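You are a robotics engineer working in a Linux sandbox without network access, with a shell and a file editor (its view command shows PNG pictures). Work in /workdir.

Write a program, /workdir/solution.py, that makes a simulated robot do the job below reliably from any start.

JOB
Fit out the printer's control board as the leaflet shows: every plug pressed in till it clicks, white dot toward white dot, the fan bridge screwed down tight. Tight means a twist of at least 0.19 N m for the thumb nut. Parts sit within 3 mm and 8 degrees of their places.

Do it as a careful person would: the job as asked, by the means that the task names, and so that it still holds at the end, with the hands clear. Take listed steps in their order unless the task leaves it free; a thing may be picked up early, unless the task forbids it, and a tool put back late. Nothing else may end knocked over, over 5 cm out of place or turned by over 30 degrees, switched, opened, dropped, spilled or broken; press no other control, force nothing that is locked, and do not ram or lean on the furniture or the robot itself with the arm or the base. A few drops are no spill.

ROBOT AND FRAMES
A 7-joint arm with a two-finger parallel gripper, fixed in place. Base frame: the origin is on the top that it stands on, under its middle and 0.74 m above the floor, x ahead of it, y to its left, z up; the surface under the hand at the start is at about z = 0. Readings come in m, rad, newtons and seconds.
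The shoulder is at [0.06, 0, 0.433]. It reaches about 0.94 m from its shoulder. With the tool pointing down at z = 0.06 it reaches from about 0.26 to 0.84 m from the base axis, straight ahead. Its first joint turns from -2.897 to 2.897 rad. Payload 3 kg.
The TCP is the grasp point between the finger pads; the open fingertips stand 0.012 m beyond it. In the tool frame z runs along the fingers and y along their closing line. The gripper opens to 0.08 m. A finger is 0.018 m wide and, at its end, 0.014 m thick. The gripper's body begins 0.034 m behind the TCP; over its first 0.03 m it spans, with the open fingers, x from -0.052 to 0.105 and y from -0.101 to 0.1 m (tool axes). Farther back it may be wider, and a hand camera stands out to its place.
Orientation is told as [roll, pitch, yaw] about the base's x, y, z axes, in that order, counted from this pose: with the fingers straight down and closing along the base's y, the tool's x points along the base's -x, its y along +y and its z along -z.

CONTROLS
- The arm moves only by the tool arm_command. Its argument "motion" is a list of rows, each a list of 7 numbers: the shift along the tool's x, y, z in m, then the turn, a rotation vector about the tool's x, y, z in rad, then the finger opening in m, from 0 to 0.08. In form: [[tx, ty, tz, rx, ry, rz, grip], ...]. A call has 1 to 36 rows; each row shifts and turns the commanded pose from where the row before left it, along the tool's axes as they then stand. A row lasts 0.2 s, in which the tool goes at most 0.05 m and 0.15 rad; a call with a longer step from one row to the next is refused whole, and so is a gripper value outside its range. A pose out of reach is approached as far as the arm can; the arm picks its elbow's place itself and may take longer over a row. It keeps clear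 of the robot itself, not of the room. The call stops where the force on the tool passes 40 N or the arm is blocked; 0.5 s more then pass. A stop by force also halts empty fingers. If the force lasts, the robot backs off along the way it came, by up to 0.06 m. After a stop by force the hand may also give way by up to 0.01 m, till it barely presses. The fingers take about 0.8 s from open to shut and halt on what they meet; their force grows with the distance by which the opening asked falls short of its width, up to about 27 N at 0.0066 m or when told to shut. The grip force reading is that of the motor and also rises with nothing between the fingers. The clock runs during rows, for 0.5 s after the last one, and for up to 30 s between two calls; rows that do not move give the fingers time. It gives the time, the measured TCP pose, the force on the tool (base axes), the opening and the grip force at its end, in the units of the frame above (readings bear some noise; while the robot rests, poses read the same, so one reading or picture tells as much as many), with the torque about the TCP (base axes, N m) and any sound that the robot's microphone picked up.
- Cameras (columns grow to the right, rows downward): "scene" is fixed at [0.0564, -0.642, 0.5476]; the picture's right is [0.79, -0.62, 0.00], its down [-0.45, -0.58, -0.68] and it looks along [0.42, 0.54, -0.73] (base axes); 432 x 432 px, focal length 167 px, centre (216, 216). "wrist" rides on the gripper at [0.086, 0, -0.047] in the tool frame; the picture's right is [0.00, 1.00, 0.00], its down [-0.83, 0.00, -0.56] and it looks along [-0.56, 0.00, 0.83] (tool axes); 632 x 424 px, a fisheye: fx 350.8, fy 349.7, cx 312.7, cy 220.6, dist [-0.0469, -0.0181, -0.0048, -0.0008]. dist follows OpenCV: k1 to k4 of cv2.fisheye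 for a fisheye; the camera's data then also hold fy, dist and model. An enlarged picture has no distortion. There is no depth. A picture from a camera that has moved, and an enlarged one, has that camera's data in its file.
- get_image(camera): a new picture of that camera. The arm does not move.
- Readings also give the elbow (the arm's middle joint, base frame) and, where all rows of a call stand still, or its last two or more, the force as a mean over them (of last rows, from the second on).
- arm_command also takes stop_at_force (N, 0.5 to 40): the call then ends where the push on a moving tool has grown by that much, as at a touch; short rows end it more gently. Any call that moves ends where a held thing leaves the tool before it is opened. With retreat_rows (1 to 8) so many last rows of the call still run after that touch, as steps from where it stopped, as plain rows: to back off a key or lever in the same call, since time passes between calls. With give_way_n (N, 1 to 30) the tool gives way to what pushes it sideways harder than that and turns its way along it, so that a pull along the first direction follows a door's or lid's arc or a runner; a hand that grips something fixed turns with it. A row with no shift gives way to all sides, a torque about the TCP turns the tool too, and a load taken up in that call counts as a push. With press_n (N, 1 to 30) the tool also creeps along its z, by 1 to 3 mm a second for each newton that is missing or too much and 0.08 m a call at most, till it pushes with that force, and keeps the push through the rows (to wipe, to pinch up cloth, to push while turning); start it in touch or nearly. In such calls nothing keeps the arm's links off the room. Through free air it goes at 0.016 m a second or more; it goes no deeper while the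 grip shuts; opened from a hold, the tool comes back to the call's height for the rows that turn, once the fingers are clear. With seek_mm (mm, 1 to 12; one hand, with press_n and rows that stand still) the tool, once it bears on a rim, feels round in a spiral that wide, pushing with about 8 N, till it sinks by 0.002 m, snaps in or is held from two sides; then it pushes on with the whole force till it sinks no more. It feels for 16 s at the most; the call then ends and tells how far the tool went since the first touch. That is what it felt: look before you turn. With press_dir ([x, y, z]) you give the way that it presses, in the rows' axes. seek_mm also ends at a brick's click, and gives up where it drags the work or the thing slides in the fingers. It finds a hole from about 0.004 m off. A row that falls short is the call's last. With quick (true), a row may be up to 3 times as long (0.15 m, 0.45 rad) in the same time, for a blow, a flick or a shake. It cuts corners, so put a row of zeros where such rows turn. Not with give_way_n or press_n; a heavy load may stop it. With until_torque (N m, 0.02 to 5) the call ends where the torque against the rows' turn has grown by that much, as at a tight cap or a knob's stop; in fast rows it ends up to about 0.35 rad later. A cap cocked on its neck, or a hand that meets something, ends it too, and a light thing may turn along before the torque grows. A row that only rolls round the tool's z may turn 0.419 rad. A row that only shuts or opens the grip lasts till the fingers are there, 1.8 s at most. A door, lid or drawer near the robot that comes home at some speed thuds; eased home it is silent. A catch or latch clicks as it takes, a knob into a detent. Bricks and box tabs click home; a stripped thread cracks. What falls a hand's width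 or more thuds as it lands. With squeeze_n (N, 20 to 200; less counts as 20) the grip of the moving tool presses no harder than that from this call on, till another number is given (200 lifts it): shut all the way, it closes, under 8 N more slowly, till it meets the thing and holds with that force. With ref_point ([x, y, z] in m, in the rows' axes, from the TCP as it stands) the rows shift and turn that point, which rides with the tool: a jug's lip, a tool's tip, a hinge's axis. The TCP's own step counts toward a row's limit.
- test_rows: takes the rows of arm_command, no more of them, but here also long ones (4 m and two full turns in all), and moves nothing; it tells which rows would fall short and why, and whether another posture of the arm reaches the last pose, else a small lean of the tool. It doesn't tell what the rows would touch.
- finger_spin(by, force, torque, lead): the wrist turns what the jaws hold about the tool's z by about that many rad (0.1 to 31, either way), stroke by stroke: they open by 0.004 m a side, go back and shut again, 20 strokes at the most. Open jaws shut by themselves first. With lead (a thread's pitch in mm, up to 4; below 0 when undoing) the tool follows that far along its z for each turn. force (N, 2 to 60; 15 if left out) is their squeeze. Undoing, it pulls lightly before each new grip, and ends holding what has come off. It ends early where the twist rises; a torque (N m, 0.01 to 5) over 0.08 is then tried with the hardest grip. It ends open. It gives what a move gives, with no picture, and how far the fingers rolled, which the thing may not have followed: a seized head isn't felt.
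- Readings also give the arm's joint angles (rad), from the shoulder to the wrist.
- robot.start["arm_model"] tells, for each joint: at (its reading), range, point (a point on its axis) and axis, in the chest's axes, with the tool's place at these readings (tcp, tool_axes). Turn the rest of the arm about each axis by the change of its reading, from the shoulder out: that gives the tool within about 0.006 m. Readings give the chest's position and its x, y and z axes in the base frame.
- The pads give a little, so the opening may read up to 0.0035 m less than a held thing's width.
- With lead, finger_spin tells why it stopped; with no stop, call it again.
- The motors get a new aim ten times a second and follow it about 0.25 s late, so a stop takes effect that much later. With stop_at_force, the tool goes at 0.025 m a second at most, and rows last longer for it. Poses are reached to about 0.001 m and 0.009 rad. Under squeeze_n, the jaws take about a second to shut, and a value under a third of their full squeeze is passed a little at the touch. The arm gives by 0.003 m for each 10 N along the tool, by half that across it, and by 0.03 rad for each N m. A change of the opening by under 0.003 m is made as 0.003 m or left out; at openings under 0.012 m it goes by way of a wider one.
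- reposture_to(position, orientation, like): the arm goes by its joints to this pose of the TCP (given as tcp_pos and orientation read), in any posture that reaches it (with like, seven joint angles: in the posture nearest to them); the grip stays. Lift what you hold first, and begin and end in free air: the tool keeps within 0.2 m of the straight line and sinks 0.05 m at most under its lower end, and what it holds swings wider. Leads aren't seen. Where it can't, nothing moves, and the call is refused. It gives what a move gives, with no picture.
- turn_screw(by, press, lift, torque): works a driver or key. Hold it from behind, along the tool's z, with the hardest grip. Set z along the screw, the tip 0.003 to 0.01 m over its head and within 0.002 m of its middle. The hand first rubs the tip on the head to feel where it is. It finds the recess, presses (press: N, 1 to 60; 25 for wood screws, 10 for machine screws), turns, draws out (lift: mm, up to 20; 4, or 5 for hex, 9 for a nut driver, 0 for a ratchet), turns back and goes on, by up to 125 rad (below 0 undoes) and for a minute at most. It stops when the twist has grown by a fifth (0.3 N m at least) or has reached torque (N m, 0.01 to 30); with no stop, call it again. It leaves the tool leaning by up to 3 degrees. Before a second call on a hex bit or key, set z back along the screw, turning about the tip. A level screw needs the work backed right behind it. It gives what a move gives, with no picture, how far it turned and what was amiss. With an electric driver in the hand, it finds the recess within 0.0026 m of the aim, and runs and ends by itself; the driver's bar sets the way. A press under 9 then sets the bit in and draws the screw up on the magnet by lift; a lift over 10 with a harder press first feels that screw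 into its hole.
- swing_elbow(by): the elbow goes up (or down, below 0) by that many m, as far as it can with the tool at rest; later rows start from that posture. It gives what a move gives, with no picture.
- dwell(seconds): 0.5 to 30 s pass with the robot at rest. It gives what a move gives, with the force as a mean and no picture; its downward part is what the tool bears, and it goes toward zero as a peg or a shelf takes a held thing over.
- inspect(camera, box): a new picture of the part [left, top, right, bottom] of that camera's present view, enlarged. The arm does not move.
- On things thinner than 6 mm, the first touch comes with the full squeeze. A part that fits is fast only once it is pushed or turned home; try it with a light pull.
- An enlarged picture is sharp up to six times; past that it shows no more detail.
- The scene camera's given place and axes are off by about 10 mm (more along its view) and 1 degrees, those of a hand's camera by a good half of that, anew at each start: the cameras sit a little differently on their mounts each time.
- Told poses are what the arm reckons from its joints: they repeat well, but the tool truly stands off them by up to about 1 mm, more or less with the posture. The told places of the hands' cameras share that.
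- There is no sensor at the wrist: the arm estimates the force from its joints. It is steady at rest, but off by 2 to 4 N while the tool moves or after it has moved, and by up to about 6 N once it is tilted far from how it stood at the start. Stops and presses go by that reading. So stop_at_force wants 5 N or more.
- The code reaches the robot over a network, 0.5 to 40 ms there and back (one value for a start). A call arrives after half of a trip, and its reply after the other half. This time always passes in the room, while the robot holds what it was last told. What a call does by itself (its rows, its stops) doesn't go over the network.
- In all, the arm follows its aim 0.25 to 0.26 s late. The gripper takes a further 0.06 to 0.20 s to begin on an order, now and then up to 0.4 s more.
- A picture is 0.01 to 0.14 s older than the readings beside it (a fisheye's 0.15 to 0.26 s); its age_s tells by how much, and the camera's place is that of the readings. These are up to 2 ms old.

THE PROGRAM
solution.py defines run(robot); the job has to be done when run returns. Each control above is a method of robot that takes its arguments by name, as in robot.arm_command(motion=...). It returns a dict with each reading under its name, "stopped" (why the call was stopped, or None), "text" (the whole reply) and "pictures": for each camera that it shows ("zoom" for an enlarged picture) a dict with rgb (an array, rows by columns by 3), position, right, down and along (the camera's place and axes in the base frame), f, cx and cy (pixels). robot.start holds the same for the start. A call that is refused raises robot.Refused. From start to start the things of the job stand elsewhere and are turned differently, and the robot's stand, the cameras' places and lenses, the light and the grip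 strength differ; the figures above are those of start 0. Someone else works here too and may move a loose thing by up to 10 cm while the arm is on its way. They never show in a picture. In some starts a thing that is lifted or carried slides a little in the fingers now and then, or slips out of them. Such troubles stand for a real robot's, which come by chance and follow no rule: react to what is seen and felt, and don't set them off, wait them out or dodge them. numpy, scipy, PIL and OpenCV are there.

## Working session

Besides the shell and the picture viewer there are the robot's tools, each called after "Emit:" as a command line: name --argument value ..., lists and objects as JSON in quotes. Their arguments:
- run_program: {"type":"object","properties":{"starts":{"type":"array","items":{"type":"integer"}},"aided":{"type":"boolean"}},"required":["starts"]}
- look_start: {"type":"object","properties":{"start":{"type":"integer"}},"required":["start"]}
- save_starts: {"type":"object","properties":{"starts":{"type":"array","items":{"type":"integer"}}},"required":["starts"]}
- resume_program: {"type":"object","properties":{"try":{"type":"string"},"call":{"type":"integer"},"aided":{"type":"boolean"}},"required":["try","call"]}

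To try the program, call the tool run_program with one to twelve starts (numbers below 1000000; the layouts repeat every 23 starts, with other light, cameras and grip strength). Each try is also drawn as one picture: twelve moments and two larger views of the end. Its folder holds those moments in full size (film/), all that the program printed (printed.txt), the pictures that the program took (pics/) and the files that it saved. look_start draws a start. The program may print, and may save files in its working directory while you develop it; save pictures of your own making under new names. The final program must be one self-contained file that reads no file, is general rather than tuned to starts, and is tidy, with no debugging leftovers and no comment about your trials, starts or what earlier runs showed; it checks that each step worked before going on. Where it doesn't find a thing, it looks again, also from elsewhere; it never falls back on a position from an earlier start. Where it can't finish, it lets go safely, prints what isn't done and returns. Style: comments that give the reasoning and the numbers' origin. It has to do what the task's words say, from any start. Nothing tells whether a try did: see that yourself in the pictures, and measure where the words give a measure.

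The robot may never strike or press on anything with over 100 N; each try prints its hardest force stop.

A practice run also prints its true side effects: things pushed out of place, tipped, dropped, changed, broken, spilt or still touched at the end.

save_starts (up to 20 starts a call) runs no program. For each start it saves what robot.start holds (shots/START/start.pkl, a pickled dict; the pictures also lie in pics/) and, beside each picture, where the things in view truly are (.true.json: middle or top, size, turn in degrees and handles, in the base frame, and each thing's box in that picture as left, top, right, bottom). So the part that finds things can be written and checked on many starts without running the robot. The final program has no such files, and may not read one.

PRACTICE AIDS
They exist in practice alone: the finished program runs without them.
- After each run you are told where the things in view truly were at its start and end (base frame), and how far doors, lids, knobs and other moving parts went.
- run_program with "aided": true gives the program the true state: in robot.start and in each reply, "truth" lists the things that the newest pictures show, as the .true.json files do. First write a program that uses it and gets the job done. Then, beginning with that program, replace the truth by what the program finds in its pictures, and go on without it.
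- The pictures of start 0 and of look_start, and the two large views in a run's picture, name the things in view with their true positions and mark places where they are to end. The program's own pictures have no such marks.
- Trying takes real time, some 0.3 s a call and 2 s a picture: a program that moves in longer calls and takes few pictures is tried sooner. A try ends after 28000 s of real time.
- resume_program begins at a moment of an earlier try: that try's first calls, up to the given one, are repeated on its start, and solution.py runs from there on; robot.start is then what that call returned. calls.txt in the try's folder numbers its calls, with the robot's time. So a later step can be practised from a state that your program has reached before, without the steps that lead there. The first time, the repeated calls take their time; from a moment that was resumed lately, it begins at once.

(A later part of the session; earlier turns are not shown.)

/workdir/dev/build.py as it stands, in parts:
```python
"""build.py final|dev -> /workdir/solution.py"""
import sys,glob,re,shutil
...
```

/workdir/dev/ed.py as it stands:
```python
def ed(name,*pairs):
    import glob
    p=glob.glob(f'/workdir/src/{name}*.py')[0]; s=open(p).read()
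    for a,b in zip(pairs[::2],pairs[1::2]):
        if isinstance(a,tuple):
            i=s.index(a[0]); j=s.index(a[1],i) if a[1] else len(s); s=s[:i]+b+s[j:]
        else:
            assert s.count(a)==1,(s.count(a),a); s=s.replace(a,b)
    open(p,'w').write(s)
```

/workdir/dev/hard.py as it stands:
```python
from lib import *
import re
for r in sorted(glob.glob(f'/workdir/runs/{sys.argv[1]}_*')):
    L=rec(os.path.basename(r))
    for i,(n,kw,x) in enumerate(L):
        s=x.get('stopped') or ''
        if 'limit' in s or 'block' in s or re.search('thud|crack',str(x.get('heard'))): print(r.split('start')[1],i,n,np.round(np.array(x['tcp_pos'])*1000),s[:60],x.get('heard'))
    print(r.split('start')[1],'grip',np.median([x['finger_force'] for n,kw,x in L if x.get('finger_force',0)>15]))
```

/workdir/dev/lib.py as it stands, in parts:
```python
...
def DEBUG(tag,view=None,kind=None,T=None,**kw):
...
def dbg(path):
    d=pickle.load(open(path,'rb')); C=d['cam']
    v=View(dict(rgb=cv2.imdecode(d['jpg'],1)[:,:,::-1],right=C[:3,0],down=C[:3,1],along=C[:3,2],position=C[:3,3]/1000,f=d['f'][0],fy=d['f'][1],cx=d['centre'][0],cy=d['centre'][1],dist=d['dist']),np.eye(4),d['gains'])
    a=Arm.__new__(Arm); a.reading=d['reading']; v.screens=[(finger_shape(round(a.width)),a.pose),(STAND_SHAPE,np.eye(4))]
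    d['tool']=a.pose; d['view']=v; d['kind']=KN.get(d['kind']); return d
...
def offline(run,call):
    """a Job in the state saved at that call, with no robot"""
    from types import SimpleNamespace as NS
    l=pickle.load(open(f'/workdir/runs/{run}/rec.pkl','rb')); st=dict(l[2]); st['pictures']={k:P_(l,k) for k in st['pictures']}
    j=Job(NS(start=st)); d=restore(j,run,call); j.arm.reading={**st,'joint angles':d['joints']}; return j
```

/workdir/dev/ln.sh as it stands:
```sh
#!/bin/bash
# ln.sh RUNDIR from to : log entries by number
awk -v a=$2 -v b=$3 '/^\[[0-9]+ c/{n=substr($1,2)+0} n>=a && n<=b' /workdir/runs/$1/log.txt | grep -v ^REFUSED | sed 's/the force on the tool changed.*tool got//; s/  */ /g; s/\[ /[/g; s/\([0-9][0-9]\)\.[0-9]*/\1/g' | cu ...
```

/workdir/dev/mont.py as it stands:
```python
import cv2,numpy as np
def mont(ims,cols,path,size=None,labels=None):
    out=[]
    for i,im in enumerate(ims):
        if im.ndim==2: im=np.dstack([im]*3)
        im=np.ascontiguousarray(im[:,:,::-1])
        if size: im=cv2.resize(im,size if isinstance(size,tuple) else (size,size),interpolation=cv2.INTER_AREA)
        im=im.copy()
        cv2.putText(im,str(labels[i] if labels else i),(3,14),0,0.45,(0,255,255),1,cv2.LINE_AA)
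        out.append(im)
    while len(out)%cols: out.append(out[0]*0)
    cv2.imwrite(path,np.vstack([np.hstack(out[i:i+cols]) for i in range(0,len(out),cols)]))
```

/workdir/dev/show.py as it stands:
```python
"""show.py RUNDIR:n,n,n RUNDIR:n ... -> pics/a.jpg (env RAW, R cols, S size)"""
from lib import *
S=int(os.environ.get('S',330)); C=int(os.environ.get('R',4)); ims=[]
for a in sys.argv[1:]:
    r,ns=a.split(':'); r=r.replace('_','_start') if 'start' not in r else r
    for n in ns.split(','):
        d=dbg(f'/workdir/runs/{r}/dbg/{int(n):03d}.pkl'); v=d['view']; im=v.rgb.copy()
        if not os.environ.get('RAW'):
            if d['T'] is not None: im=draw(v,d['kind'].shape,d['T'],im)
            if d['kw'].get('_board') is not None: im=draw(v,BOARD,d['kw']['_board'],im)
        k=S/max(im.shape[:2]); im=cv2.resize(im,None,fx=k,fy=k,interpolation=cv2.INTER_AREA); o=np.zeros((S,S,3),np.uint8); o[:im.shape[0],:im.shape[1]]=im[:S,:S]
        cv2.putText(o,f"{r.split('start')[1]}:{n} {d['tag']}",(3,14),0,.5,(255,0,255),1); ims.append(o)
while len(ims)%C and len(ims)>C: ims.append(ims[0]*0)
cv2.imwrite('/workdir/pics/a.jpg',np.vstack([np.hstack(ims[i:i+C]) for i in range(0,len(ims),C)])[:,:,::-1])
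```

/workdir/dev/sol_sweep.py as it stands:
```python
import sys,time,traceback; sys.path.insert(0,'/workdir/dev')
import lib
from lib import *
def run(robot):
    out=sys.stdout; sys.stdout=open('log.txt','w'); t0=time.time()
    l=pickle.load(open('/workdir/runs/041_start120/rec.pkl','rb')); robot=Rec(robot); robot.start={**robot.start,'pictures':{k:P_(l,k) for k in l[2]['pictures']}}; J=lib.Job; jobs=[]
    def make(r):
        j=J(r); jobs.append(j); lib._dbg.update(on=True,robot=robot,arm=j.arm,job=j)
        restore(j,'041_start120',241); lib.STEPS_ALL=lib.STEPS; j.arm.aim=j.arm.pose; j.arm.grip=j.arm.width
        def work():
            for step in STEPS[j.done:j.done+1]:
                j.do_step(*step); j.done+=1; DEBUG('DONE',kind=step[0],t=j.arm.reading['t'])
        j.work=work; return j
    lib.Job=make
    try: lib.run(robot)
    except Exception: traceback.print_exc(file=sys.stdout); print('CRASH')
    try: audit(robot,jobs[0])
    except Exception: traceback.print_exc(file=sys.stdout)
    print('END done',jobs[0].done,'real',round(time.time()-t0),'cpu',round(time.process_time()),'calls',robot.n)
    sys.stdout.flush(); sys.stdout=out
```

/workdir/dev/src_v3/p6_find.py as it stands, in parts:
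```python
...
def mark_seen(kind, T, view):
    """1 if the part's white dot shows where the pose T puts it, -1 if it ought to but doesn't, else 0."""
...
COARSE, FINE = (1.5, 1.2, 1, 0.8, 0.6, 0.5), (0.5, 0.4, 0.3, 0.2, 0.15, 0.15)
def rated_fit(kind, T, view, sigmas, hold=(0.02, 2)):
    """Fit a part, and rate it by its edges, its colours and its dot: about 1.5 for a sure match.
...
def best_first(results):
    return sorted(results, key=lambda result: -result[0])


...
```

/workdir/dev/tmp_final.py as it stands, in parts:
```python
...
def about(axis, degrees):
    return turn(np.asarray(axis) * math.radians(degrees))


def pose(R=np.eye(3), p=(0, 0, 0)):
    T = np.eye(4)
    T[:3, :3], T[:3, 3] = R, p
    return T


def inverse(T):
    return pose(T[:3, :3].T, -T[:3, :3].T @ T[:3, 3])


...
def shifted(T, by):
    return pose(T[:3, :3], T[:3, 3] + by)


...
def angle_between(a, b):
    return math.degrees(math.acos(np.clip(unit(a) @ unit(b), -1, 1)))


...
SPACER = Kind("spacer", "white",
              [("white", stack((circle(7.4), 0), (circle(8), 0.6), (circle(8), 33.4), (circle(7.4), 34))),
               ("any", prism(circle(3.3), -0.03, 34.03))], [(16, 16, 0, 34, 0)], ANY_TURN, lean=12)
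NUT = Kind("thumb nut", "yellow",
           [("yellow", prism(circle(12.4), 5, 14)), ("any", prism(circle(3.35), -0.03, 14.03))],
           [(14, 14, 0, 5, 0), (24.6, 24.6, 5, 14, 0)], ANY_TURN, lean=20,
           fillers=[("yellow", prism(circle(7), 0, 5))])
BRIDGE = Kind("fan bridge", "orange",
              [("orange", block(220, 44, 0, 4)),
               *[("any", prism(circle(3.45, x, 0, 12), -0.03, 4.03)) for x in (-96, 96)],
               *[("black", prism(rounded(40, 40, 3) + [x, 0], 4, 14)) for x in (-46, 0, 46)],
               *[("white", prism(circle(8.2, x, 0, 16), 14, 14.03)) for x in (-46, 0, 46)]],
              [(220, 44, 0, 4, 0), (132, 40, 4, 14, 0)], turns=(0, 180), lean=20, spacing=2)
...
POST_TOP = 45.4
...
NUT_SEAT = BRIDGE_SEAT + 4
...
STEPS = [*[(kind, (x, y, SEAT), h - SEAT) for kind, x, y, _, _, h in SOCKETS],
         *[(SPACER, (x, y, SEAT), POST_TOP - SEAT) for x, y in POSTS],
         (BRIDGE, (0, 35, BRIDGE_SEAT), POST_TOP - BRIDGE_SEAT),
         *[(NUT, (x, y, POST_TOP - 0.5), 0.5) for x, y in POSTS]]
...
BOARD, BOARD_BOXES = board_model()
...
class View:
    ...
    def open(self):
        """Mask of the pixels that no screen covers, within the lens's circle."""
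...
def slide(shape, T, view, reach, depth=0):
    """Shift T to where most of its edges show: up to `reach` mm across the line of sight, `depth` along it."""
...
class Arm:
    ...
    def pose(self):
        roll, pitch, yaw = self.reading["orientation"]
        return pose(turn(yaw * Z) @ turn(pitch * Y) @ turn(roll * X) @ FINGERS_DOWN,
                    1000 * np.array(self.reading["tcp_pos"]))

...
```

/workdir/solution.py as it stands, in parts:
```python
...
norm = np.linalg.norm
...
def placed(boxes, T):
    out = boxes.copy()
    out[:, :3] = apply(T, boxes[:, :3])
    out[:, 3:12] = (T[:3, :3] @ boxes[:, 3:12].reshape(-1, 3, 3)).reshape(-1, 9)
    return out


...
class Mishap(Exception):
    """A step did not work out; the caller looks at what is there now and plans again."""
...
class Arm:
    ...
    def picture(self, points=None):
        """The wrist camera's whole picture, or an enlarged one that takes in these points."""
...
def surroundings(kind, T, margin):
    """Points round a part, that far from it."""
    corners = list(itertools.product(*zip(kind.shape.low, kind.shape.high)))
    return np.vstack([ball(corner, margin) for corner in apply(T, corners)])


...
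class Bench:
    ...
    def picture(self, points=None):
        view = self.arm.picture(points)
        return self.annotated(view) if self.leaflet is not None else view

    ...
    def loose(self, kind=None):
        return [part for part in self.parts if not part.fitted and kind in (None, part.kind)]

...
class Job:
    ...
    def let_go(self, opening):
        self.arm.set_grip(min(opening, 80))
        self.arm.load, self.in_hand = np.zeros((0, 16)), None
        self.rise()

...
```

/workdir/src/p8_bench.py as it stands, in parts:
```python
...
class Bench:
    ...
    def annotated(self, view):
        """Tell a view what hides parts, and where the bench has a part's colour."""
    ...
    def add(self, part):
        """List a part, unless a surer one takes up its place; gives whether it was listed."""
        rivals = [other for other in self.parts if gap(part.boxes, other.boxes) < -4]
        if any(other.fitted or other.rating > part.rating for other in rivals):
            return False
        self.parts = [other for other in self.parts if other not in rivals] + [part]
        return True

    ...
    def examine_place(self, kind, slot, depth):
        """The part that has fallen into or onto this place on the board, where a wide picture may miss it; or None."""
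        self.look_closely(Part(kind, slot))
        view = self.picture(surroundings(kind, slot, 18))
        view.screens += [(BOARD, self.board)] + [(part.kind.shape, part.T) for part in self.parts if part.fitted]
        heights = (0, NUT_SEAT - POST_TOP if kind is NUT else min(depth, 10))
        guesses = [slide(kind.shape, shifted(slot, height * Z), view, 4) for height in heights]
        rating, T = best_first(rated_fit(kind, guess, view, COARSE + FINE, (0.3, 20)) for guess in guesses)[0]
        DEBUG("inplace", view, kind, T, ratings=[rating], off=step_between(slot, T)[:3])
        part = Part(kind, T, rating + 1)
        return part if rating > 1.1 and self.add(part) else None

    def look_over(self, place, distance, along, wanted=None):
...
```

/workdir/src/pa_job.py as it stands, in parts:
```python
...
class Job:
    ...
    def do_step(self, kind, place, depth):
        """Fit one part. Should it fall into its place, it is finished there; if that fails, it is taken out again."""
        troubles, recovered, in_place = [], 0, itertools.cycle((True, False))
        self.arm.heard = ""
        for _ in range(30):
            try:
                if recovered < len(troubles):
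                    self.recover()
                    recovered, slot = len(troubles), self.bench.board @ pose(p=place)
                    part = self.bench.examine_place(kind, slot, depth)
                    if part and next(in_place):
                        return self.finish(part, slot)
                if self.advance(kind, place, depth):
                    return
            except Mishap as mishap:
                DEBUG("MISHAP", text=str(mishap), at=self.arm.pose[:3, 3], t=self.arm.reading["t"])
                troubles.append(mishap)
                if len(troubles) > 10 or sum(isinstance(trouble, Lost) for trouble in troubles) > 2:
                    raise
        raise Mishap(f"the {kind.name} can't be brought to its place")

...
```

View /workdir/pics/a.jpg

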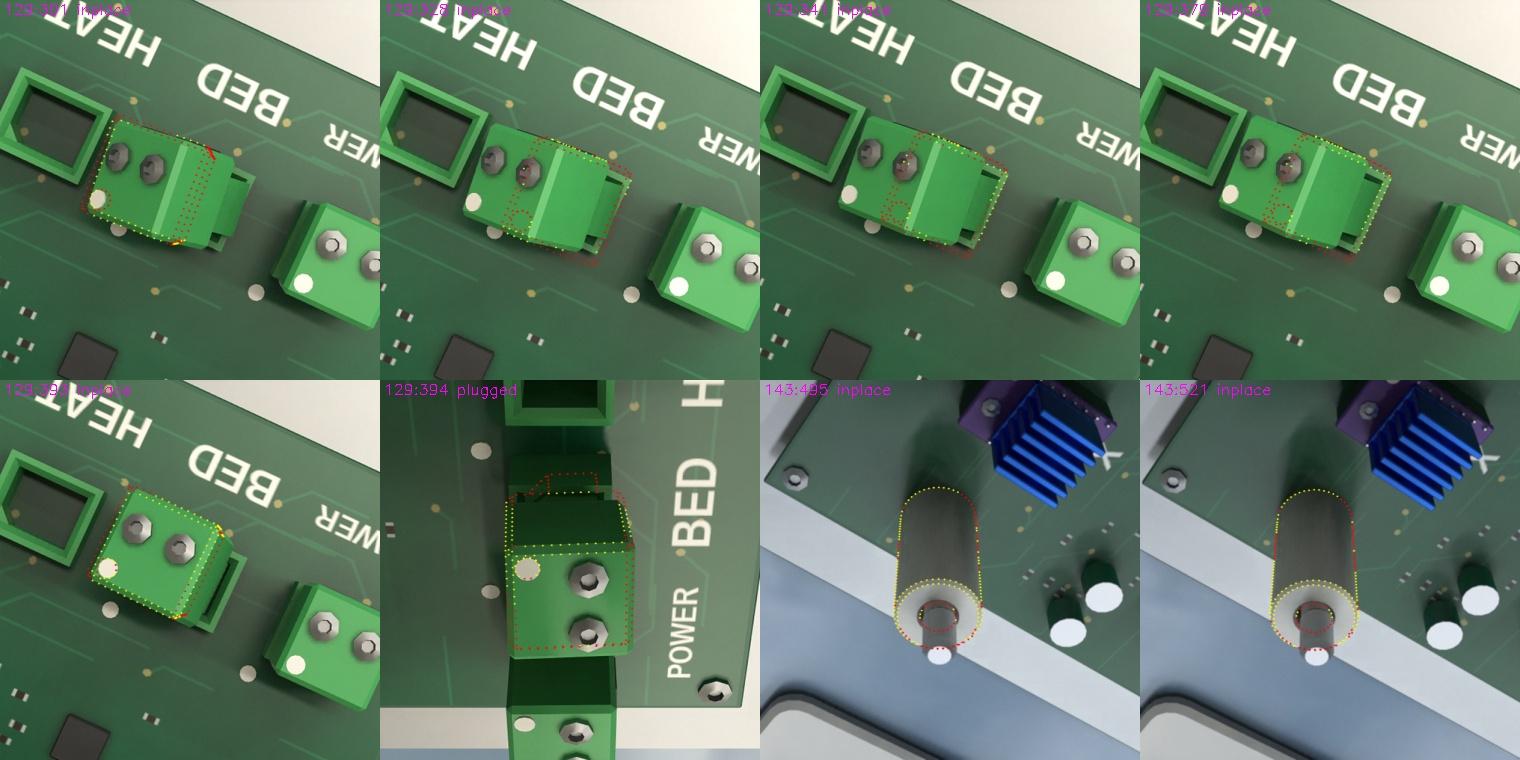

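```bash
cd /workdir/dev; sed -n 145,227p ../src/p6_find.py; cat > t_inp.py <<'EOF'
from lib import *
import re,collections
R=collections.defaultdict(list)
for d in sorted(glob.glob('/workdir/runs/049_start*')):
    run=d.split('/')[-1]; empty=False; states=sorted(int(os.path.basename(f)[:-4]) for f in glob.glob(d+'/state/*'))
    for l in open(d+'/log.txt'):
        if l.startswith('EMPTY'): empty=True
        m=re.match(r'\[(\d+) c(\d+)\] inplace ([a-z ]+?) \[.*ratings=\[(.*?)\]',l)
        if not m: continue
        e,empty=empty,False
        if m[3] not in sys.argv[1:]: continue
        j=offline(run,max(s for s in states if s<=int(m[2]))); b=j.bench; kind,place,depth=STEPS[j.done]; slot=b.board@pose(p=place)
        D=dbg(f'{d}/dbg/{int(m[1]):03d}.pkl'); view=b.annotated(D['view'])
        view.screens += [(BOARD, b.board)] + [(part.kind.shape, part.T) for part in b.parts if part.fitted]
        t=time.time(); res=[]
        for ax,a,h in [(X,0,0),(X,0,depth)]+[(ax,a,depth-1) for ax in (X,Y) for a in (-28,-14,14,28)]:
            g=slide(kind.shape,slot@pose(about(ax,a),h*Z),view,4); r,T=rated_fit(kind,g,view,COARSE+FINE,(0.3,20)); res.append((r,T))
        r,T=best_first(res)[0]
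        print(run[-3:],m[1],m[3][:6],'E' if e else 'O',m[4],round(r,2),'lean',round(angle_between(T[:3,2],Z)),(inverse(slot)@T)[:3,3].round(),np.array([x[0] for x in res]).round(1),round(time.time()-t,1),'dot',mark_seen(kind,T,view))
EOF
python t_inp.py "green plug" "wireless module"
```

```text
                if len(found) == count:
                    break
        return found

    def agreement(self, T, view):
        """How well the shape at T explains the view's colours (0..1)."""
        centre = apply(T, self.shape.middle)
        points = centre + self.grid @ swing(Z, centre - view.eye).T
        shown = view.shows(points)
        want = self.labels(apply(inverse(T), points), unit(points - view.eye) @ T[:3, :3]) & shown
        seen = self.sampled(view, points)[0] * shown
        return (want * seen).sum() / max((want.any(0) | (seen[0] == 1)).sum(), 1)


def mark_seen(kind, T, view):
    """1 if the part's white dot shows where the pose T puts it, -1 if it ought to but doesn't, else 0."""
    if kind.mark is None:
        return 0
    mark = T @ kind.mark
    spot = apply(mark, [0.2 * Z])
    if (unit(view.eye - spot[0]) @ mark[:3, 2] < 0.25 or not view.shows(spot)[0]
            or kind.shape.hides(apply(inverse(T), spot), apply(inverse(T), view.eye))[0]):
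        return 0
    points = apply(mark, stack((circle(0.7, sides=12), 0), (circle(2.4, sides=12), 0)))
    palest = cv2.remap(view.smooth, view.project(points)[None].astype(np.float32), None, cv2.INTER_LINEAR)[0].min(1)
    return 1 if np.median(palest[:12]) > 1.25 * np.median(palest[12:]) + 8 else -1


COARSE, FINE = (1.5, 1.2, 1, 0.8, 0.6, 0.5), (0.5, 0.4, 0.3, 0.2, 0.15, 0.15)


def rated_fit(kind, T, view, sigmas, hold=(0.02, 2)):
    """Fit a part, and rate it by its edges, its colours and its dot: about 1.5 for a sure match.

    `hold` are the weights that keep its place and its turn near T's.
    """
    T, edges = fit(kind.shape, T, view, sigmas, (T, np.diag(np.repeat(hold, 3))))
    return edges + Gallery(kind).agreement(T, view) + 0.08 * mark_seen(kind, T, view), T


def best_first(results):
    return sorted(results, key=lambda result: -result[0])


def right_way_round(kind, rating, T, view):
    """Only small things tell a part's sides apart, so the poses that look alike get a trial of their own."""
    others = [T @ other for other in kind.lookalikes]
    others.sort(key=lambda other: -Gallery(kind).agreement(other, view) - 0.08 * mark_seen(kind, other, view))
    return best_first([(rating, T)] + [rated_fit(kind, other, view, COARSE[1:] + FINE) for other in others[:9]])[0]


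def plain_pose(kind, T):
    """Of a round part's equal poses, the one whose x axis is most nearly up; a spacer is never upside down."""
    if kind is SPACER and T[2, 2] < 0:
        T = T @ pose(about(X, 180), kind.height * Z)
    return T @ pose(about(Z, heading(T[2]))) if kind.round else T


def grounded(kind, T, eye, floor):
    """T moved along the line of sight till the part rests at the height `floor`."""
    sight = apply(T, kind.shape.middle) - eye
    return shifted(T, sight * (floor - apply(T, kind.shape.corners)[:, 2].min()) / sight[2])


def recognise(kind, view, point, floor):
    """Rating and pose of the best match of this kind near a point, resting at about the height `floor`."""
    mask = view.masks[kind.main] & ~view.backdrop.get(kind.main, np.False_)
    rows, columns = np.nonzero(mask[::3, ::3])
    sight = unit(point - view.eye)
    rays = view.rays(3 * np.c_[columns, rows])
    spots = view.eye + rays * norm(point - view.eye) / (rays @ sight)[:, None]
    spots = spots[view.shows(spots)]
    for _ in range(3):
        near = norm(spots - point, axis=1) < 1.1 * kind.radius
        if near.sum() < 10:
            return -1.0, None
        point = spots[near].mean(0)
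    guesses = [grounded(kind, T, view.eye, floor) for T in Gallery(kind).guesses(view, point, 4 if kind.round else 9)]
    if kind.round:
        guesses.append(slide(kind.shape, grounded(kind, pose(p=point - kind.shape.middle), view.eye, floor), view, 10))
    results = best_first(rated_fit(kind, T, view, COARSE) for T in guesses)
    results = best_first(rated_fit(kind, T, view, FINE) for _, T in results[:3])
    return right_way_round(kind, *results[0], view)
129 246 green  E 0.66 0.7 lean 14 [0. 5. 4.] [0.7 0.5 0.5 0.5 0.7 0.4 0.5 0.4 0.5 0.5] 0.8 dot 1
129 271 green  O 1.49 1.48 lean 1 [-1. -2.  6.] [1.  1.5 0.6 0.5 1.3 0.7 0.7 1.5 0.6 0.5] 0.5 dot 1
129 276 green  E 0.69 0.75 lean 15 [1. 6. 4.] [0.7 0.5 0.5 0.6 0.7 0.5 0.7 0.6 0.5 0.6] 0.5 dot 1
129 301 green  O 0.87 1.01 lean 22 [-0.  1.  5.] [0.6 0.9 0.4 0.5 0.6 0.3 0.5 0.6 1.  0.9] 0.5 dot 1
129 328 green  O 0.65 1.07 lean 27 [-1.  1.  5.] [0.7 0.6 0.5 0.5 0.5 0.3 0.6 0.5 1.  1.1] 0.5 dot 1
129 341 green  O 0.72 1.36 lean 33 [-2.  0.  4.] [0.7 0.7 0.5 0.6 0.6 0.4 0.6 0.6 1.  1.4] 0.5 dot 1
129 350 green  O 0.62 1.2 lean 25 [-0.  0.  5.] [0.6 0.6 0.5 0.6 0.5 0.4 0.6 0.6 1.1 1.2] 0.5 dot 1
129 359 green  O 0.6 1.18 lean 25 [ 1. -0.  5.] [0.6 0.6 0.4 0.4 0.5 0.4 0.6 0.5 1.2 1.2] 0.5 dot 1
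129 379 green  O 0.75 1.42 lean 33 [-3.  0.  5.] [0.7 0.7 0.5 0.6 0.5 0.4 0.6 0.7 1.1 1.4] 0.5 dot 1
129 393 green  O 1.2 1.44 lean 15 [-0.  1.  5.] [0.6 0.8 0.6 0.5 0.5 0.4 0.6 0.7 1.4 1.2] 0.5 dot 1
129 400 green  E 0.77 0.74 lean 10 [4. 2. 5.] [0.7 0.7 0.6 0.6 0.6 0.5 0.7 0.7 0.6 0.6] 0.5 dot -1
129 418 green  O 1.46 1.45 lean 0 [-0.  1.  6.] [1.  1.5 0.7 0.8 1.4 0.4 0.5 1.4 1.3 0.8] 0.5 dot 1
129 523 wirele E 0.29 0.46 lean 16 [2. 0. 5.] [0.2 0.2 0.3 0.3 0.4 0.4 0.3 0.5 0.2 0.1] 1.3 dot 0
129 543 wirele O 1.31 1.31 lean 2 [-0.  1.  5.] [1.3 1.3 1.1 1.3 1.2 1.1 0.3 0.5 0.7 0.1] 0.8 dot 0
138 247 green  E 0.81 0.8 lean 2 [ 0. -0.  0.] [0.8 0.5 0.6 0.5 0.6 0.6 0.5 0.5 0.5 0.5] 0.5 dot 1
138 272 green  O 1.46 1.45 lean 0 [-0.  1.  6.] [1.1 1.5 0.7 1.2 1.4 0.7 0.6 1.4 1.4 0.5] 0.5 dot 1
138 277 green  E 0.67 0.67 lean 2 [-1.  0.  0.] [0.7 0.5 0.6 0.6 0.6 0.6 0.5 0.5 0.5 0.5] 0.5 dot -1
138 302 green  O 1.46 1.45 lean 0 [-0.  1.  6.] [1.  1.5 0.7 1.  1.3 0.6 0.5 1.4 1.4 0.5] 0.5 dot 1
138 307 green  E 0.77 0.79 lean 2 [-0. -0.  0.] [0.8 0.6 0.6 0.6 0.6 0.6 0.5 0.6 0.6 0.5] 0.5 dot 1
138 332 green  O 1.45 1.44 lean 0 [-1.  0.  6.] [1.  1.4 0.6 0.6 1.4 0.7 0.6 1.3 1.4 0.7] 0.5 dot 1
138 435 wirele E 0.46 0.7 lean 9 [ 3. -1.  5.] [0.4 0.3 0.4 0.3 0.4 0.5 0.3 0.7 0.2 0.1] 0.7 dot 0
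138 454 wirele O 1.2 1.21 lean 3 [ 1. -1. -0.] [1.2 1.1 0.9 1.1 1.1 0.9 0.4 0.4 1.1 0.2] 0.8 dot 0
140 217 green  E 0.8 0.78 lean 2 [-0. -0.  0.] [0.8 0.8 0.6 0.6 0.5 0.5 0.4 0.6 0.6 0.5] 0.5 dot 1
140 242 green  O 1.47 1.46 lean 0 [-0.  0.  6.] [1.  1.5 0.6 1.3 1.4 0.7 0.7 1.4 1.4 0.5] 0.5 dot 1
140 247 green  E 0.68 0.83 lean 4 [ 1. -1.  4.] [0.7 0.7 0.6 0.6 0.6 0.5 0.6 0.8 0.8 0.5] 0.5 dot 1
140 279 green  O 1.49 1.47 lean 0 [-2.  0.  6.] [1.  1.5 0.6 0.6 1.4 0.7 0.5 1.2 1.4 0.4] 0.5 dot 1
140 284 green  E 0.72 0.72 lean 2 [0. 1. 0.] [0.7 0.6 0.6 0.6 0.6 0.6 0.5 0.6 0.6 0.6] 0.5 dot 1
140 309 green  O 1.3 1.33 lean 14 [1. 0. 5.] [1.3 1.3 0.4 0.6 0.7 0.4 1.2 1.3 0.9 0.3] 0.5 dot 1
140 420 wirele E 0.91 0.89 lean 6 [0. 0. 0.] [0.9 0.7 0.5 0.5 0.7 0.7 0.4 0.8 0.4 0.4] 0.8 dot 0
140 439 wirele O 1.45 1.46 lean 1 [ 1. -2. -0.] [1.5 1.3 1.  1.3 1.3 1.1 0.4 0.5 0.5 0.1] 0.8 dot 0
143 210 green  E 0.6 0.64 lean 36 [-2.  3.  5.] [0.6 0.4 0.5 0.5 0.5 0.6 0.5 0.5 0.4 0.5] 0.5 dot -1
143 218 green  O 0.8 0.8 lean 0 [-1.  1. -0.] [0.8 0.4 0.5 0.5 0.6 0.5 0.5 0.5 0.5 0.5] 0.5 dot 1
143 244 green  O 1.36 1.34 lean 0 [-1. -0.  6.] [1.  1.3 0.5 0.5 1.3 0.7 0.7 1.3 0.7 0.6] 0.5 dot 1
143 249 green  E 0.8 0.78 lean 2 [-1.  0.  0.] [0.8 0.4 0.6 0.5 0.5 0.6 0.5 0.5 0.6 0.4] 0.5 dot 1
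143 281 green  O 1.46 1.45 lean 0 [-2.  0.  6.] [1.  1.4 0.6 1.3 1.4 0.5 0.7 1.2 0.7 0.5] 0.5 dot 1
143 286 green  E 0.64 0.72 lean 4 [ 1. -1.  5.] [0.6 0.6 0.6 0.5 0.5 0.6 0.6 0.7 0.6 0.4] 0.5 dot -1
143 311 green  O 1.42 1.42 lean 0 [-0. -1.  6.] [1.1 1.4 0.6 0.7 1.4 0.8 0.6 1.3 1.4 0.8] 0.5 dot 1
143 416 wirele E 0.6 0.66 lean 19 [3. 0. 5.] [0.6 0.5 0.4 0.4 0.5 0.2 0.4 0.7 0.2 0.2] 0.8 dot 0
143 435 wirele O 1.24 1.2 lean 2 [ 2. -0. -0.] [1.2 0.6 0.5 0.5 0.6 0.5 0.4 0.5 0.5 0.1] 0.8 dot 0
```

```bash
cd /workdir/dev && python - <<'EOF'
from ed import ed
ed('p8','''        heights = (0, NUT_SEAT - POST_TOP if kind is NUT else min(depth, 10))
        guesses = [slide(kind.shape, shifted(slot, height * Z), view, 4) for height in heights]
        rating, T = best_first(rated_fit(kind, guess, view, COARSE + FINE, (0.3, 20)) for guess in guesses)[0]
''','''        guesses = [slot, shifted(slot, (NUT_SEAT - POST_TOP if kind is NUT else min(depth, 10)) * Z)]
        if kind not in (SPACER, BRIDGE, NUT):       # a plug may stand askew in its socket's mouth
            guesses += [slot @ pose(about(axis, a), (depth - 1) * Z) for axis in (X, Y) for a in (-30, -15, 15, 30)]
        _, T = best_first(rated_fit(kind, slide(kind.shape, T, view, 4), view, COARSE, (0.3, 20)) for T in guesses)[0]
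        rating, T = rated_fit(kind, T, view, COARSE + FINE, (0.3, 20))
''','''        return part if rating > 1.1 and self.add(part) else None
''','''        # An empty socket rates up to 0.9; a bare post much less, and a shaded spacer doesn't look white.
        return part if rating > (0.8 if kind is SPACER else 1.05) and self.add(part) else None
''')
ed('pa','''                    if part and next(in_place):
''','''                    if part and angle_between(part.T[:3, 2], Z) < 16 and next(in_place):
''')
EOF
cat > t_inp2.py <<'EOF'
from lib import *
import lib,re,collections
R=collections.defaultdict(lambda:([],[])); last={}
lib.DEBUG=lambda tag,view=None,kind=None,T=None,**kw: last.update(r=kw['ratings'][0],T=T)
for d in sorted(glob.glob(f'/workdir/runs/{sys.argv[1]}_start*')):
    run=d.split('/')[-1]; empty=False; states=sorted(int(os.path.basename(f)[:-4]) for f in glob.glob(d+'/state/*'))
    for l in open(d+'/log.txt'):
        if l.startswith('EMPTY'): empty=True
        m=re.match(r'\[(\d+) c(\d+)\] inplace ([a-z ]+?) \[.*ratings=\[(.*?)\]',l)
        if not m: continue
        e,empty=empty,False
        j=offline(run,max(s for s in states if s<=int(m[2]))); b=j.bench; kind,place,depth=STEPS[j.done]; slot=b.board@pose(p=place)
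        D=dbg(f'{d}/dbg/{int(m[1]):03d}.pkl'); b.look_closely=lambda p:None; b.picture=lambda p:b.annotated(D['view'])
        p=b.examine_place(kind,slot,depth)
        R[kind.name][not e].append('%.2f%s'%(last['r'],'/%d'%angle_between(last['T'][:3,2],Z) if p else '-'))
for k,(E,O) in R.items(): print(k,'E',*sorted(E)[-3:],' O',*sorted(O))
EOF
python t_inp2.py 049
```

```text
blue driver E 0.36- 0.38- 0.38-  O 0.29- 0.30- 1.35/4 1.41/1 1.42/4 1.46/2 1.48/3 1.49/0 1.49/3 1.51/2 1.52/1 1.52/2 1.55/3 1.58/3 1.61/2 1.62/3 1.64/12 1.67/2
gold driver E 0.30- 0.35- 0.36-  O 0.31- 1.26/2 1.32/1 1.37/2 1.49/1
green plug E 0.82- 0.82- 0.82-  O 0.63- 1.18/25 1.19/28 1.34/0 1.36/33 1.36/34 1.37/35 1.40/1 1.41/32 1.42/0 1.45/0 1.45/0 1.45/0 1.45/15 1.46/0 1.46/0 1.46/0 1.47/0 1.49/1
red fuse E 0.49- 0.49- 0.53-  O 1.58/6 1.65/6 1.67/5 1.69/7
yellow fuse E 0.50- 0.54- 0.56-  O 0.50- 1.56/9 1.66/3 1.71/4 1.79/4
relay E 0.21- 0.23- 0.24-  O 1.68/0 1.75/0 1.78/0 1.79/0
wireless module E 0.64- 0.67- 0.94-  O 1.13/0 1.29/1 1.36/2 1.45/0
firmware stick E 0.39- 0.39- 0.44-  O 1.48/17 1.69/0 1.80/0 1.81/0
spacer E 0.30- 0.35- 0.42-  O 1.04/0 1.08/0 1.19/0 1.29/0 1.30/0 1.31/0 1.31/0 1.32/0 1.33/0 1.35/0
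fan bridge E 0.27- 0.27- 0.31-  O 1.65/0 1.65/0 1.68/0 1.73/0
thumb nut E 0.16- 0.16- 0.19-  O 1.11/0 1.24/1 1.25/0 1.27/0 1.27/1 1.29/0 1.30/1 1.35/0
```

```bash
cd /workdir && python dev/hard.py 049 2>&1 | cut -c1-220 | head -30; grep -h AUDIT runs/049_start*/log.txt | cut -c1-700
```

```text
129 727 arm_command [515. 146.  57.] stopped in row 3: the force on the tool passed its limit at  None
129 858 arm_command [476. 108.  30.] stopped in row 4: the force on the tool passed its limit at  None
129 936 arm_command [461.  92.  30.] stopped in row 4: the force on the tool passed its limit at  None
129 grip 44.0
138 702 arm_command [ 388. -304.   30.] stopped in row 4: the force on the tool passed its limit at  snap
138 763 arm_command [ 404. -320.   30.] stopped in row 5: the force on the tool passed its limit at  None
138 grip 30.0
140 676 arm_command [ 423. -197.   30.] stopped in row 3: the force on the tool passed its limit at  None
140 grip 29.0
143 635 arm_command [546. 249.  30.] stopped in row 4: the force on the tool passed its limit at  None
143 643 arm_command [547. 250.  30.] stopped in row 6: the force on the tool passed its limit at  snap
143 736 arm_command [530. 234.  30.] stopped in row 4: the force on the tool passed its limit at  snap
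143 grip 29.0
AUDIT blue  [-32, 34, 13] 0 | blue  [33, 35, 13] 0 | blue  [0, 35, 13] 0 | blue  [-63, 35, 13] 0 | fan b [1, 36, 42] -180 | gold  [65, 34, 13] 0 | green [-65, -41, 12] 0 | green [-39, -40, 13] 0 | green [-92, -40, 12] 0 | orang [38, -40, 13] 0 | red f [-12, -41, 11] 0 | teal  [94, -41, 22] 0 | white [-96, 35, 18] -10 | white [96, 35, 18] -109 | wirel [68, -40, 21] 0 | yello [10, -40, 11] 0
AUDIT blue  [-33, 36, 13] -0 | blue  [-64, 36, 13] -0 | blue  [-1, 36, 13] 1 | blue  [32, 36, 13] -0 | fan b [-1, 36, 42] -0 | green [-93, -39, 12] -0 | green [-40, -39, 12] -0 | green [-67, -39, 12] -0 | orang [37, -39, 13] -0 | red f [-13, -40, 11] -1 | teal  [93, -40, 22] -0 | thumb [96, 36, 46] -137 | thumb [-97, 36, 46] -130 | white [96, 36, 18] 135 | wirel [69, -39, 21] -0 | yello [9, -39, 11] -0
AUDIT blue  [-32, 35, 13] -0 | blue  [0, 34, 13] -0 | blue  [-64, 34, 13] -0 | drive [-260, -30, -4] -0 | fan b [-1, 35, 42] -0 | green [-92, -40, 13] -0 | green [-66, -40, 12] -0 | green [-40, -41, 12] -0 | leafl [-131, 268, 123] -2 | orang [38, -41, 13] -0 | plug  [276, -22, -4] -1 | red f [-12, -40, 11] -0 | teal  [94, -40, 22] -179 | thumb [-96, 35, 46] 160 | thumb [96, 34, 46] 98 | wirel [68, -40, 21] -0 | yello [10, -41, 11] -1
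AUDIT blue  [0, 36, 13] -0 | blue  [-32, 36, 13] -0 | blue  [-65, 36, 13] -0 | drive [-260, -29, -4] -0 | fan b [-1, 36, 42] -0 | green [-66, -39, 12] -0 | green [-93, -40, 12] -0 | green [-41, -39, 12] -0 | leafl [-57, 283, 123] 9 | orang [37, -39, 13] -0 | plug  [260, -30, -4] -0 | red f [-13, -39, 11] -0 | teal  [93, -39, 22] 180 | thumb [-96, 36, 46] 4 | thumb [96, 36, 46] 70 | wirel [68, -39, 21] -1 | yello [8, -39, 11] 180
```

```bash
cd /workdir && grep -E "DONE firm" runs/049_start138/log.txt; head -3 runs/048_start138/calls.txt | cut -c1-200; sed -n '707,712p' runs/047_start138/calls.txt | cut -c1-160; C=$(grep -E "DONE firm" runs/049_start138/log.txt | sed 's/.* c\([0-9]*\)\].*/\1/'); python - <<EOF
s=open('dev/sol_sweep.py').read().replace('041_start120','049_start138').replace(',241)',',$C)')
s=s.replace('''        def work():
            for step in STEPS[j.done:j.done+1]:''','''        adv=j.advance
        def first(kind,place,depth):
            j.advance=adv; slot=j.bench.board@pose(p=place); print('width',j.arm.width)
            j.part=min(j.bench.loose(SPACER),key=lambda p:norm(p.middle-slot[:3,3])); j.bench.parts.remove(j.part); j.in_hand=np.eye(4)
            j.let_go(14.5); raise Mishap('gone')
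        j.advance=first; j.arm.grip=0
        def work():
            for step in STEPS[j.done:]:''')
open('solution.py','w').write(s)
EOF
```

```text
[487 c941] DONE firmware stick t=1257.8
1 0.9 s arm_command
2 3.7 s reposture_to
3 3.7 s get_image
707 1004.4 s arm_command
708 1004.4 s inspect
709 1009.7 s arm_command
710 1010.9 s arm_command
711 1028.0 s arm_command
712 1029.1 s arm_command
```

Emit:
resume_program --try "047_start138" --call 709

```text
start 138: the program ran to its end; ended at 1454 s after 203 calls; force stops 0; side effects: none; picture: runs/050_start138/film.png
truly, at the start (base frame, m): fan bridge middle [0.331, -0.376, 0.007], turned -45.0 degrees; white spacer middle [0.411, -0.045, 0.017], turned -120.0 degrees; white spacer middle [0.495, -0.465, 0.017], turned 52.0 degrees; blue motor driver middle [0.222, -0.271, 0.008], turned 120.0 degrees; blue motor driver middle [0.339, -0.178, 0.011], turned 153.0 degrees; blue motor driver middle [0.293, -0.046, 0.008], turned -70.0 degrees; blue motor driver middle [0.171, -0.203, 0.014], turned -59.0 degrees; gold motor driver middle [0.371, -0.142, 0.009], turned 135.0 degrees; green terminal plug middle [0.233, -0.466, 0.008], turned 148.0 degrees; green terminal plug middle [0.577, -0.649, 0.008], turned -82.0 degrees; green terminal plug middle [0.288, -0.58, 0.008], turned -158.0 degrees; red fuse middle [0.477, -0.518, 0.003], turned -81.0 degrees; yellow fuse middle [0.536, -0.25, 0.003], turned 57.0 degrees; orange relay middle [0.245, 0.028, 0.009], turned 149.0 degrees; wireless module middle [0.694, -0.477, 0.026], turned -50.0 degrees; teal firmware stick middle [0.625, -0.502, 0.027], turned -50.0 degrees
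truly, at the end (base frame, m): fan bridge middle [0.449, -0.259, 0.052], turned -45.0 degrees; blue motor driver middle [0.426, -0.235, 0.023], turned -45.0 degrees; blue motor driver middle [0.404, -0.213, 0.023], turned -45.0 degrees; blue motor driver middle [0.449, -0.258, 0.023], turned -45.0 degrees; green terminal plug middle [0.331, -0.246, 0.022], turned -45.0 degrees; green terminal plug middle [0.368, -0.283, 0.022], turned -45.0 degrees; green terminal plug middle [0.349, -0.264, 0.022], turned -46.0 degrees; red fuse middle [0.388, -0.303, 0.021], turned -45.0 degrees; yellow fuse middle [0.403, -0.318, 0.021], turned -45.0 degrees; orange relay middle [0.423, -0.338, 0.023], turned -45.0 degrees; wireless module middle [0.444, -0.359, 0.031], turned -45.0 degrees; teal firmware stick middle [0.463, -0.378, 0.032], turned -45.0 degrees; thumb nut middle [0.517, -0.326, 0.056], turned 168.0 degrees; thumb nut middle [0.381, -0.19, 0.056], turned -105.0 degrees; plug holder middle [0.623, -0.445, 0.006], turned -50.0 degrees; leaflet middle [0.667, -0.155, 0.133], turned -34.0 degrees
```

```bash
cd /workdir && cp dev/final_v3.py solution.py; grep -E "^width|MISHAP|inplace|\] top|DONE|END" runs/050_start138/log.txt | cut -c1-170
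```

```text
width 16.1
[1 c2] MISHAP  text=gone at=[ 382.  -191.3   80.6] t=1014.6
[19 c24] inplace spacer [ 380.4 -191.5   28.7] up [0. 0. 1.] ratings=[1.32] off=[-0.33 -0.21 -0.16]
[20 c28] top  off=[ 0.18 -0.34 -0.48] force=[-0.9 -0.4  2.4] heard=
[21 c29] DONE spacer t=1031.1
[39 c50] DONE spacer t=1060.1
[55 c69] DONE fan bridge t=1081.3
[76 c120] top  off=[ 0.18  0.46 -0.61] force=[-1.  -0.1  2.4] heard=
[77 c121] DONE thumb nut t=1232.3
[94 c170] top  off=[-0.09 -0.07 -0.21] force=[-0.3 -0.4  3.2] heard=
[96 c185] top  off=[ 0.11 -0.07 -0.11] force=[-2.2  1.1  1.5] heard=
[98 c200] top  off=[-0.39 -0.27 -0.11] force=[-0.1 -0.8  1.7] heard=
[99 c201] DONE thumb nut t=1451.8
END done 18 real 322 cpu 12 calls 203
```

```bash
cd /workdir; ls runs/048_start138; cat runs/048_start138/printed.txt | cut -c1-300 | head -20; wc -l runs/048_start138/calls.txt; tail -8 runs/048_start138/calls.txt; grep -E "spin" runs/050_start138/log.txt | cut -c1-220
```

```text
calls.txt
film
film.png
pics
printed.txt
solution.py
709 [ 382.2 -191.6   57.9] [ -0.3   0.2 -44.9] [1.4, 0.1, 2.9] [-0.23, 0.19, 0.19] 5.5 | stopped in row 23: the force on the tool changed by as much as was asked; the commanded pose now lies on the row's line, as far along as the tool got
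710 [ 382.2 -191.6   57.9] [ -0.2   0.2 -44.9] [1.1, 0.4, 3.0] [0.01, 0.14, 0.18] 5.5 | stopped in row 3: the force on the tool changed by as much as was asked; the commanded pose now lies on the row's line, as far along as the tool got
711 [ 382.2 -191.6   57.8] [  0.    0.  -44.5] [2.1, 0.4, 2.3] [-0.09, 0.37, 0.15] 5.5 | stopped in row 10: it sank and bears again, or is held from two sides; the commanded pose is now the measured one
712 [ 382.2 -191.6   57.8] [  0.    0.  -44.5] [1.5, -0.4, 2.4] [-0.3, 0.37, 0.24] 5.5 | stopped in row 3: the force on the tool changed by as much as was asked; the commanded pose now lies on the row's line, as far along as the tool got
713 [ 382.2 -191.6   57.8] [  0.    0.  -44.5] [2.1, 0.5, 2.1] [-0.04, 0.36, 0.19] 5.5 | stopped in row 3: the force on the tool changed by as much as was asked; the commanded pose now lies on the row's line, as far along as the tool got
rise [ 382.1 -191.6   58. ] [  0.    0.1 -44.5] [0.7, 2.2, 4.7] [-0.19, 0.25, 0.21] 5.5 | stopped in row 3: the force on the tool passed its limit at 52 N (the readings are from after the stop); the commanded pose is now the measured one
open [ 382.2 -191.7   58. ] [  0.    0.1 -44.5] [1.9, 0.7, 1.9] [-0.18, 0.36, 0.22] 23.5 | 
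rise [ 381.3 -191.2  102.4] [  0.    0.1 -44.5] [-1.3, -0.1, 0.4] [-0.21, 0.05, -0.07] 23.5 | 
719 runs/048_start138/calls.txt
712 1018.3 s arm_command
713 1019.4 s arm_command
714 1019.4 s inspect
715 1020.4 s arm_command
716 1021.3 s arm_command
717 1021.3 s inspect
718 1022.6 s arm_command
719 1022.6 s inspect
[75 c114] spin  stopped=stopped in row 3: the torque grew by the amount asked; the commanded pose is now the measured one off=[ 0.28  0.56 -0.38  0.   -0.   -0.39] heard= width=23.8
[93 c164] spin  stopped=None off=[ 0.21 -0.07 -0.28 -0.   -0.   -0.87] heard= width=24.0
[95 c179] spin  stopped=None off=[-0.09  0.23 -0.18 -0.   -0.   -0.87] heard= width=24.0
[97 c194] spin  stopped=stopped in row 2: the torque grew by the amount asked; the commanded pose is now the measured one off=[ 0.11 -0.47 -0.08  0.   -0.   -0.35] heard= width=23.5
```

```bash
cd /workdir; python - <<EOF
s=open('dev/sol_sweep.py').read().replace('041_start120','049_start138').replace(',241)',',941)')
s=s.replace('''        def work():
            for step in STEPS[j.done:j.done+1]:''','''        adv=j.advance
        def first(kind,place,depth):
            j.advance=adv; slot=j.bench.board@pose(p=place); print('width',j.arm.width,j.arm.pose[:3,3],j.arm.force,j.arm.reading['stopped'])
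            DEBUG('pic',j.bench.picture(surroundings(SPACER,slot,18)))
            j.part=min(j.bench.loose(SPACER),key=lambda p:norm(p.middle-slot[:3,3])); j.bench.parts.remove(j.part); j.as_taken=j.in_hand=inverse(j.arm.pose)@shifted(slot,14*Z); j.arm.load=placed(SPACER.boxes,j.in_hand)
            raise Mishap('did not go down')
        j.advance=first; j.arm.grip=0
        def work():
            for step in STEPS[j.done:j.done+2]:''')
open('solution.py','w').write(s)
EOF
```

```text
(no output)
```

Emit:
resume_program --try "047_start138" --call 713

```text
start 138: the program ran to its end; ended at 1220 s after 287 calls; force stops 0; side effects: none; picture: runs/051_start138/film.png
truly, at the start (base frame, m): fan bridge middle [0.331, -0.376, 0.007], turned -45.0 degrees; white spacer middle [0.411, -0.045, 0.017], turned -120.0 degrees; white spacer middle [0.495, -0.465, 0.017], turned 52.0 degrees; blue motor driver middle [0.222, -0.271, 0.008], turned 120.0 degrees; blue motor driver middle [0.339, -0.178, 0.011], turned 153.0 degrees; blue motor driver middle [0.293, -0.046, 0.008], turned -70.0 degrees; blue motor driver middle [0.171, -0.203, 0.014], turned -59.0 degrees; gold motor driver middle [0.371, -0.142, 0.009], turned 135.0 degrees; green terminal plug middle [0.233, -0.466, 0.008], turned 148.0 degrees; green terminal plug middle [0.577, -0.649, 0.008], turned -82.0 degrees; green terminal plug middle [0.288, -0.58, 0.008], turned -158.0 degrees; red fuse middle [0.477, -0.518, 0.003], turned -81.0 degrees; yellow fuse middle [0.536, -0.25, 0.003], turned 57.0 degrees; orange relay middle [0.245, 0.028, 0.009], turned 149.0 degrees; wireless module middle [0.694, -0.477, 0.026], turned -50.0 degrees; teal firmware stick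 middle [0.625, -0.502, 0.027], turned -50.0 degrees
truly, at the end (base frame, m): fan bridge middle [0.331, -0.376, 0.007], turned -45.0 degrees; white spacer middle [0.393, -0.235, 0.019], turned 71.0 degrees; white spacer middle [0.382, -0.19, 0.028], turned 73.0 degrees; blue motor driver middle [0.426, -0.235, 0.023], turned -45.0 degrees; blue motor driver middle [0.404, -0.213, 0.023], turned -45.0 degrees; blue motor driver middle [0.449, -0.258, 0.023], turned -45.0 degrees; blue motor driver middle [0.472, -0.281, 0.023], turned -45.0 degrees; gold motor driver middle [0.494, -0.303, 0.023], turned -45.0 degrees; green terminal plug middle [0.368, -0.283, 0.022], turned -45.0 degrees; red fuse middle [0.388, -0.303, 0.021], turned -45.0 degrees; yellow fuse middle [0.403, -0.318, 0.021], turned -45.0 degrees; orange relay middle [0.423, -0.338, 0.023], turned -45.0 degrees; wireless module middle [0.444, -0.359, 0.031], turned -45.0 degrees; teal firmware stick middle [0.463, -0.378, 0.032], turned -45.0 degrees; thumb nut middle [0.118, -0.389, 0.007], turned 56.0 degrees; thumb nut middle [0.33, -0.478, 0.007], turned 105.0 degrees
```

```bash
cd /workdir && cp dev/final_v3.py solution.py; grep -E "^width|MISHAP|inplace|\] top|DONE|END|Error" runs/051_start138/log.txt | cut -c1-200; cd dev; S=500 python show.py 051_138:1
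```

```text
width 16.1 [ 381.  -190.5   39.1] [-0.6 -2.4 -0.1] stopped in row 3: the force on the tool changed by as much as was asked; the commanded pose now lies on the row's line, as far along as the tool got
[2 c1] MISHAP  text=did not go down at=[ 381.  -190.5   39.1] t=1020.6
[3 c3] MISHAP  text=the held thing left the tool; the commanded pose is now the measured one at=[ 361.  -230.8   82.8] t=1023.1
[22 c26] inplace spacer [ 374.8 -190.8   37.2] up [ 0.01 -0.06  1.  ] ratings=[0.37] off=[-6.54 -0.36  8.37]
[40 c47] DONE spacer t=1062.3
[89 c116] MISHAP  text=the spacer is nowhere to be seen at=[ 487.  -237.7  153.6] t=1110.2
[93 c125] inplace spacer [ 511.1 -327.5   38. ] up [-0.01  0.08  1.  ] ratings=[0.21] off=[-5.    0.27  9.24]
[151 c202] MISHAP  text=the spacer is nowhere to be seen at=[ 487.5 -237.5  154. ] t=1164.7
[156 c211] inplace spacer [ 512.3 -323.8   39.6] up [ 0.01 -0.01  1.  ] ratings=[0.23] off=[-4.63  2.54 10.75]
[210 c285] MISHAP  text=the spacer is nowhere to be seen at=[ 486.9 -236.1  154. ] t=1217.7
END done 14 real 238 cpu 22 calls 287
```

View /workdir/pics/a.jpg

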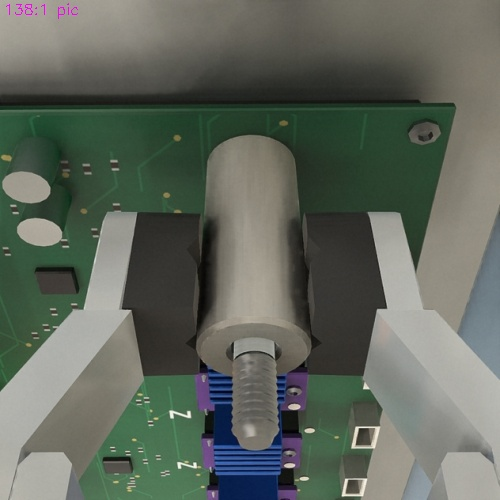

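```bash
cd /workdir; W=260 dev/ln.sh 051_start138 4 60 | grep -E "scan|examine" | cut -c1-260
```

```text
[5 c8] scan blobs=['white [314 -258] 245', 'white [340 -279] 165', 'white [356 -297] 153', 'white [411 -331] 287', 'white [449 -393] 136', 'white [434 -351] 282', 'white [368 -269] 668', 'white [398 -308] 225', 'white [389 -237] 736', 'white [356 -219] 217', '
[6 c9] examine spacer ratings=[-1.]
[7 c10] examine spacer ratings=[-1.]
[8 c11] examine spacer ratings=[-1.]
[9 c12] examine spacer ratings=[-1.]
[10 c13] examine spacer ratings=[-1.]
[11 c14] examine spacer ratings=[-1.]
[12 c15] examine spacer ratings=[-1.]
[13 c16] examine spacer ratings=[-1.]
[14 c17] examine spacer ratings=[-1.]
[15 c18] examine spacer ratings=[-1.]
[16 c19] examine spacer ratings=[-1.]
[17 c20] examine spacer ratings=[-1.]
[18 c21] examine spacer ratings=[-1.]
[19 c22] examine spacer ratings=[-1.]
[20 c23] examine spacer ratings=[-1.]
[21 c24] examine spacer ratings=[-1.]
[41 c50] scan blobs=['green [313 -252] 43', 'green [364 -312] 1019', 'white [317 -260] 199', 'white [355 -220] 182', 'white [338 -279] 165', 'white [391 -236] 612', 'white [356 -296] 187', 'white [381 -292] 181', 'white [374 -316] 112', 'white [396 -310] 181',
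[42 c51] examine spacer ratings=[-1.]
[43 c52] examine spacer ratings=[-1.]
[44 c53] examine spacer ratings=[-1.]
[45 c54] examine spacer ratings=[-1.]
[46 c55] examine spacer ratings=[-1.]
[47 c56] examine spacer ratings=[-1.]
[48 c57] examine spacer ratings=[-1.]
[49 c58] examine spacer ratings=[-1.]
[50 c59] examine spacer ratings=[-1.]
[51 c60] examine green plug [326 -243 25] up [-0.05 -0.32 -0.95] ratings=[0.94]
[52 c61] examine green plug ratings=[-1.]
[53 c63] scan blobs=['white [374 -338] 685', 'white [391 -235] 353']
[54 c64] examine spacer ratings=[-1.]
[55 c65] examine spacer ratings=[-1.]
[56 c67] scan blobs=['white [389 -235] 220']
[57 c68] examine spacer ratings=[-1.]
[58 c70] scan blobs=['black [390 363] 215', 'black [143 -91] 172']
[59 c71] examine spacer [390 363 19] up [0.46 0.5 -0.74] ratings=[0.54]
[60 c72] examine spacer ratings=[-1.]
```

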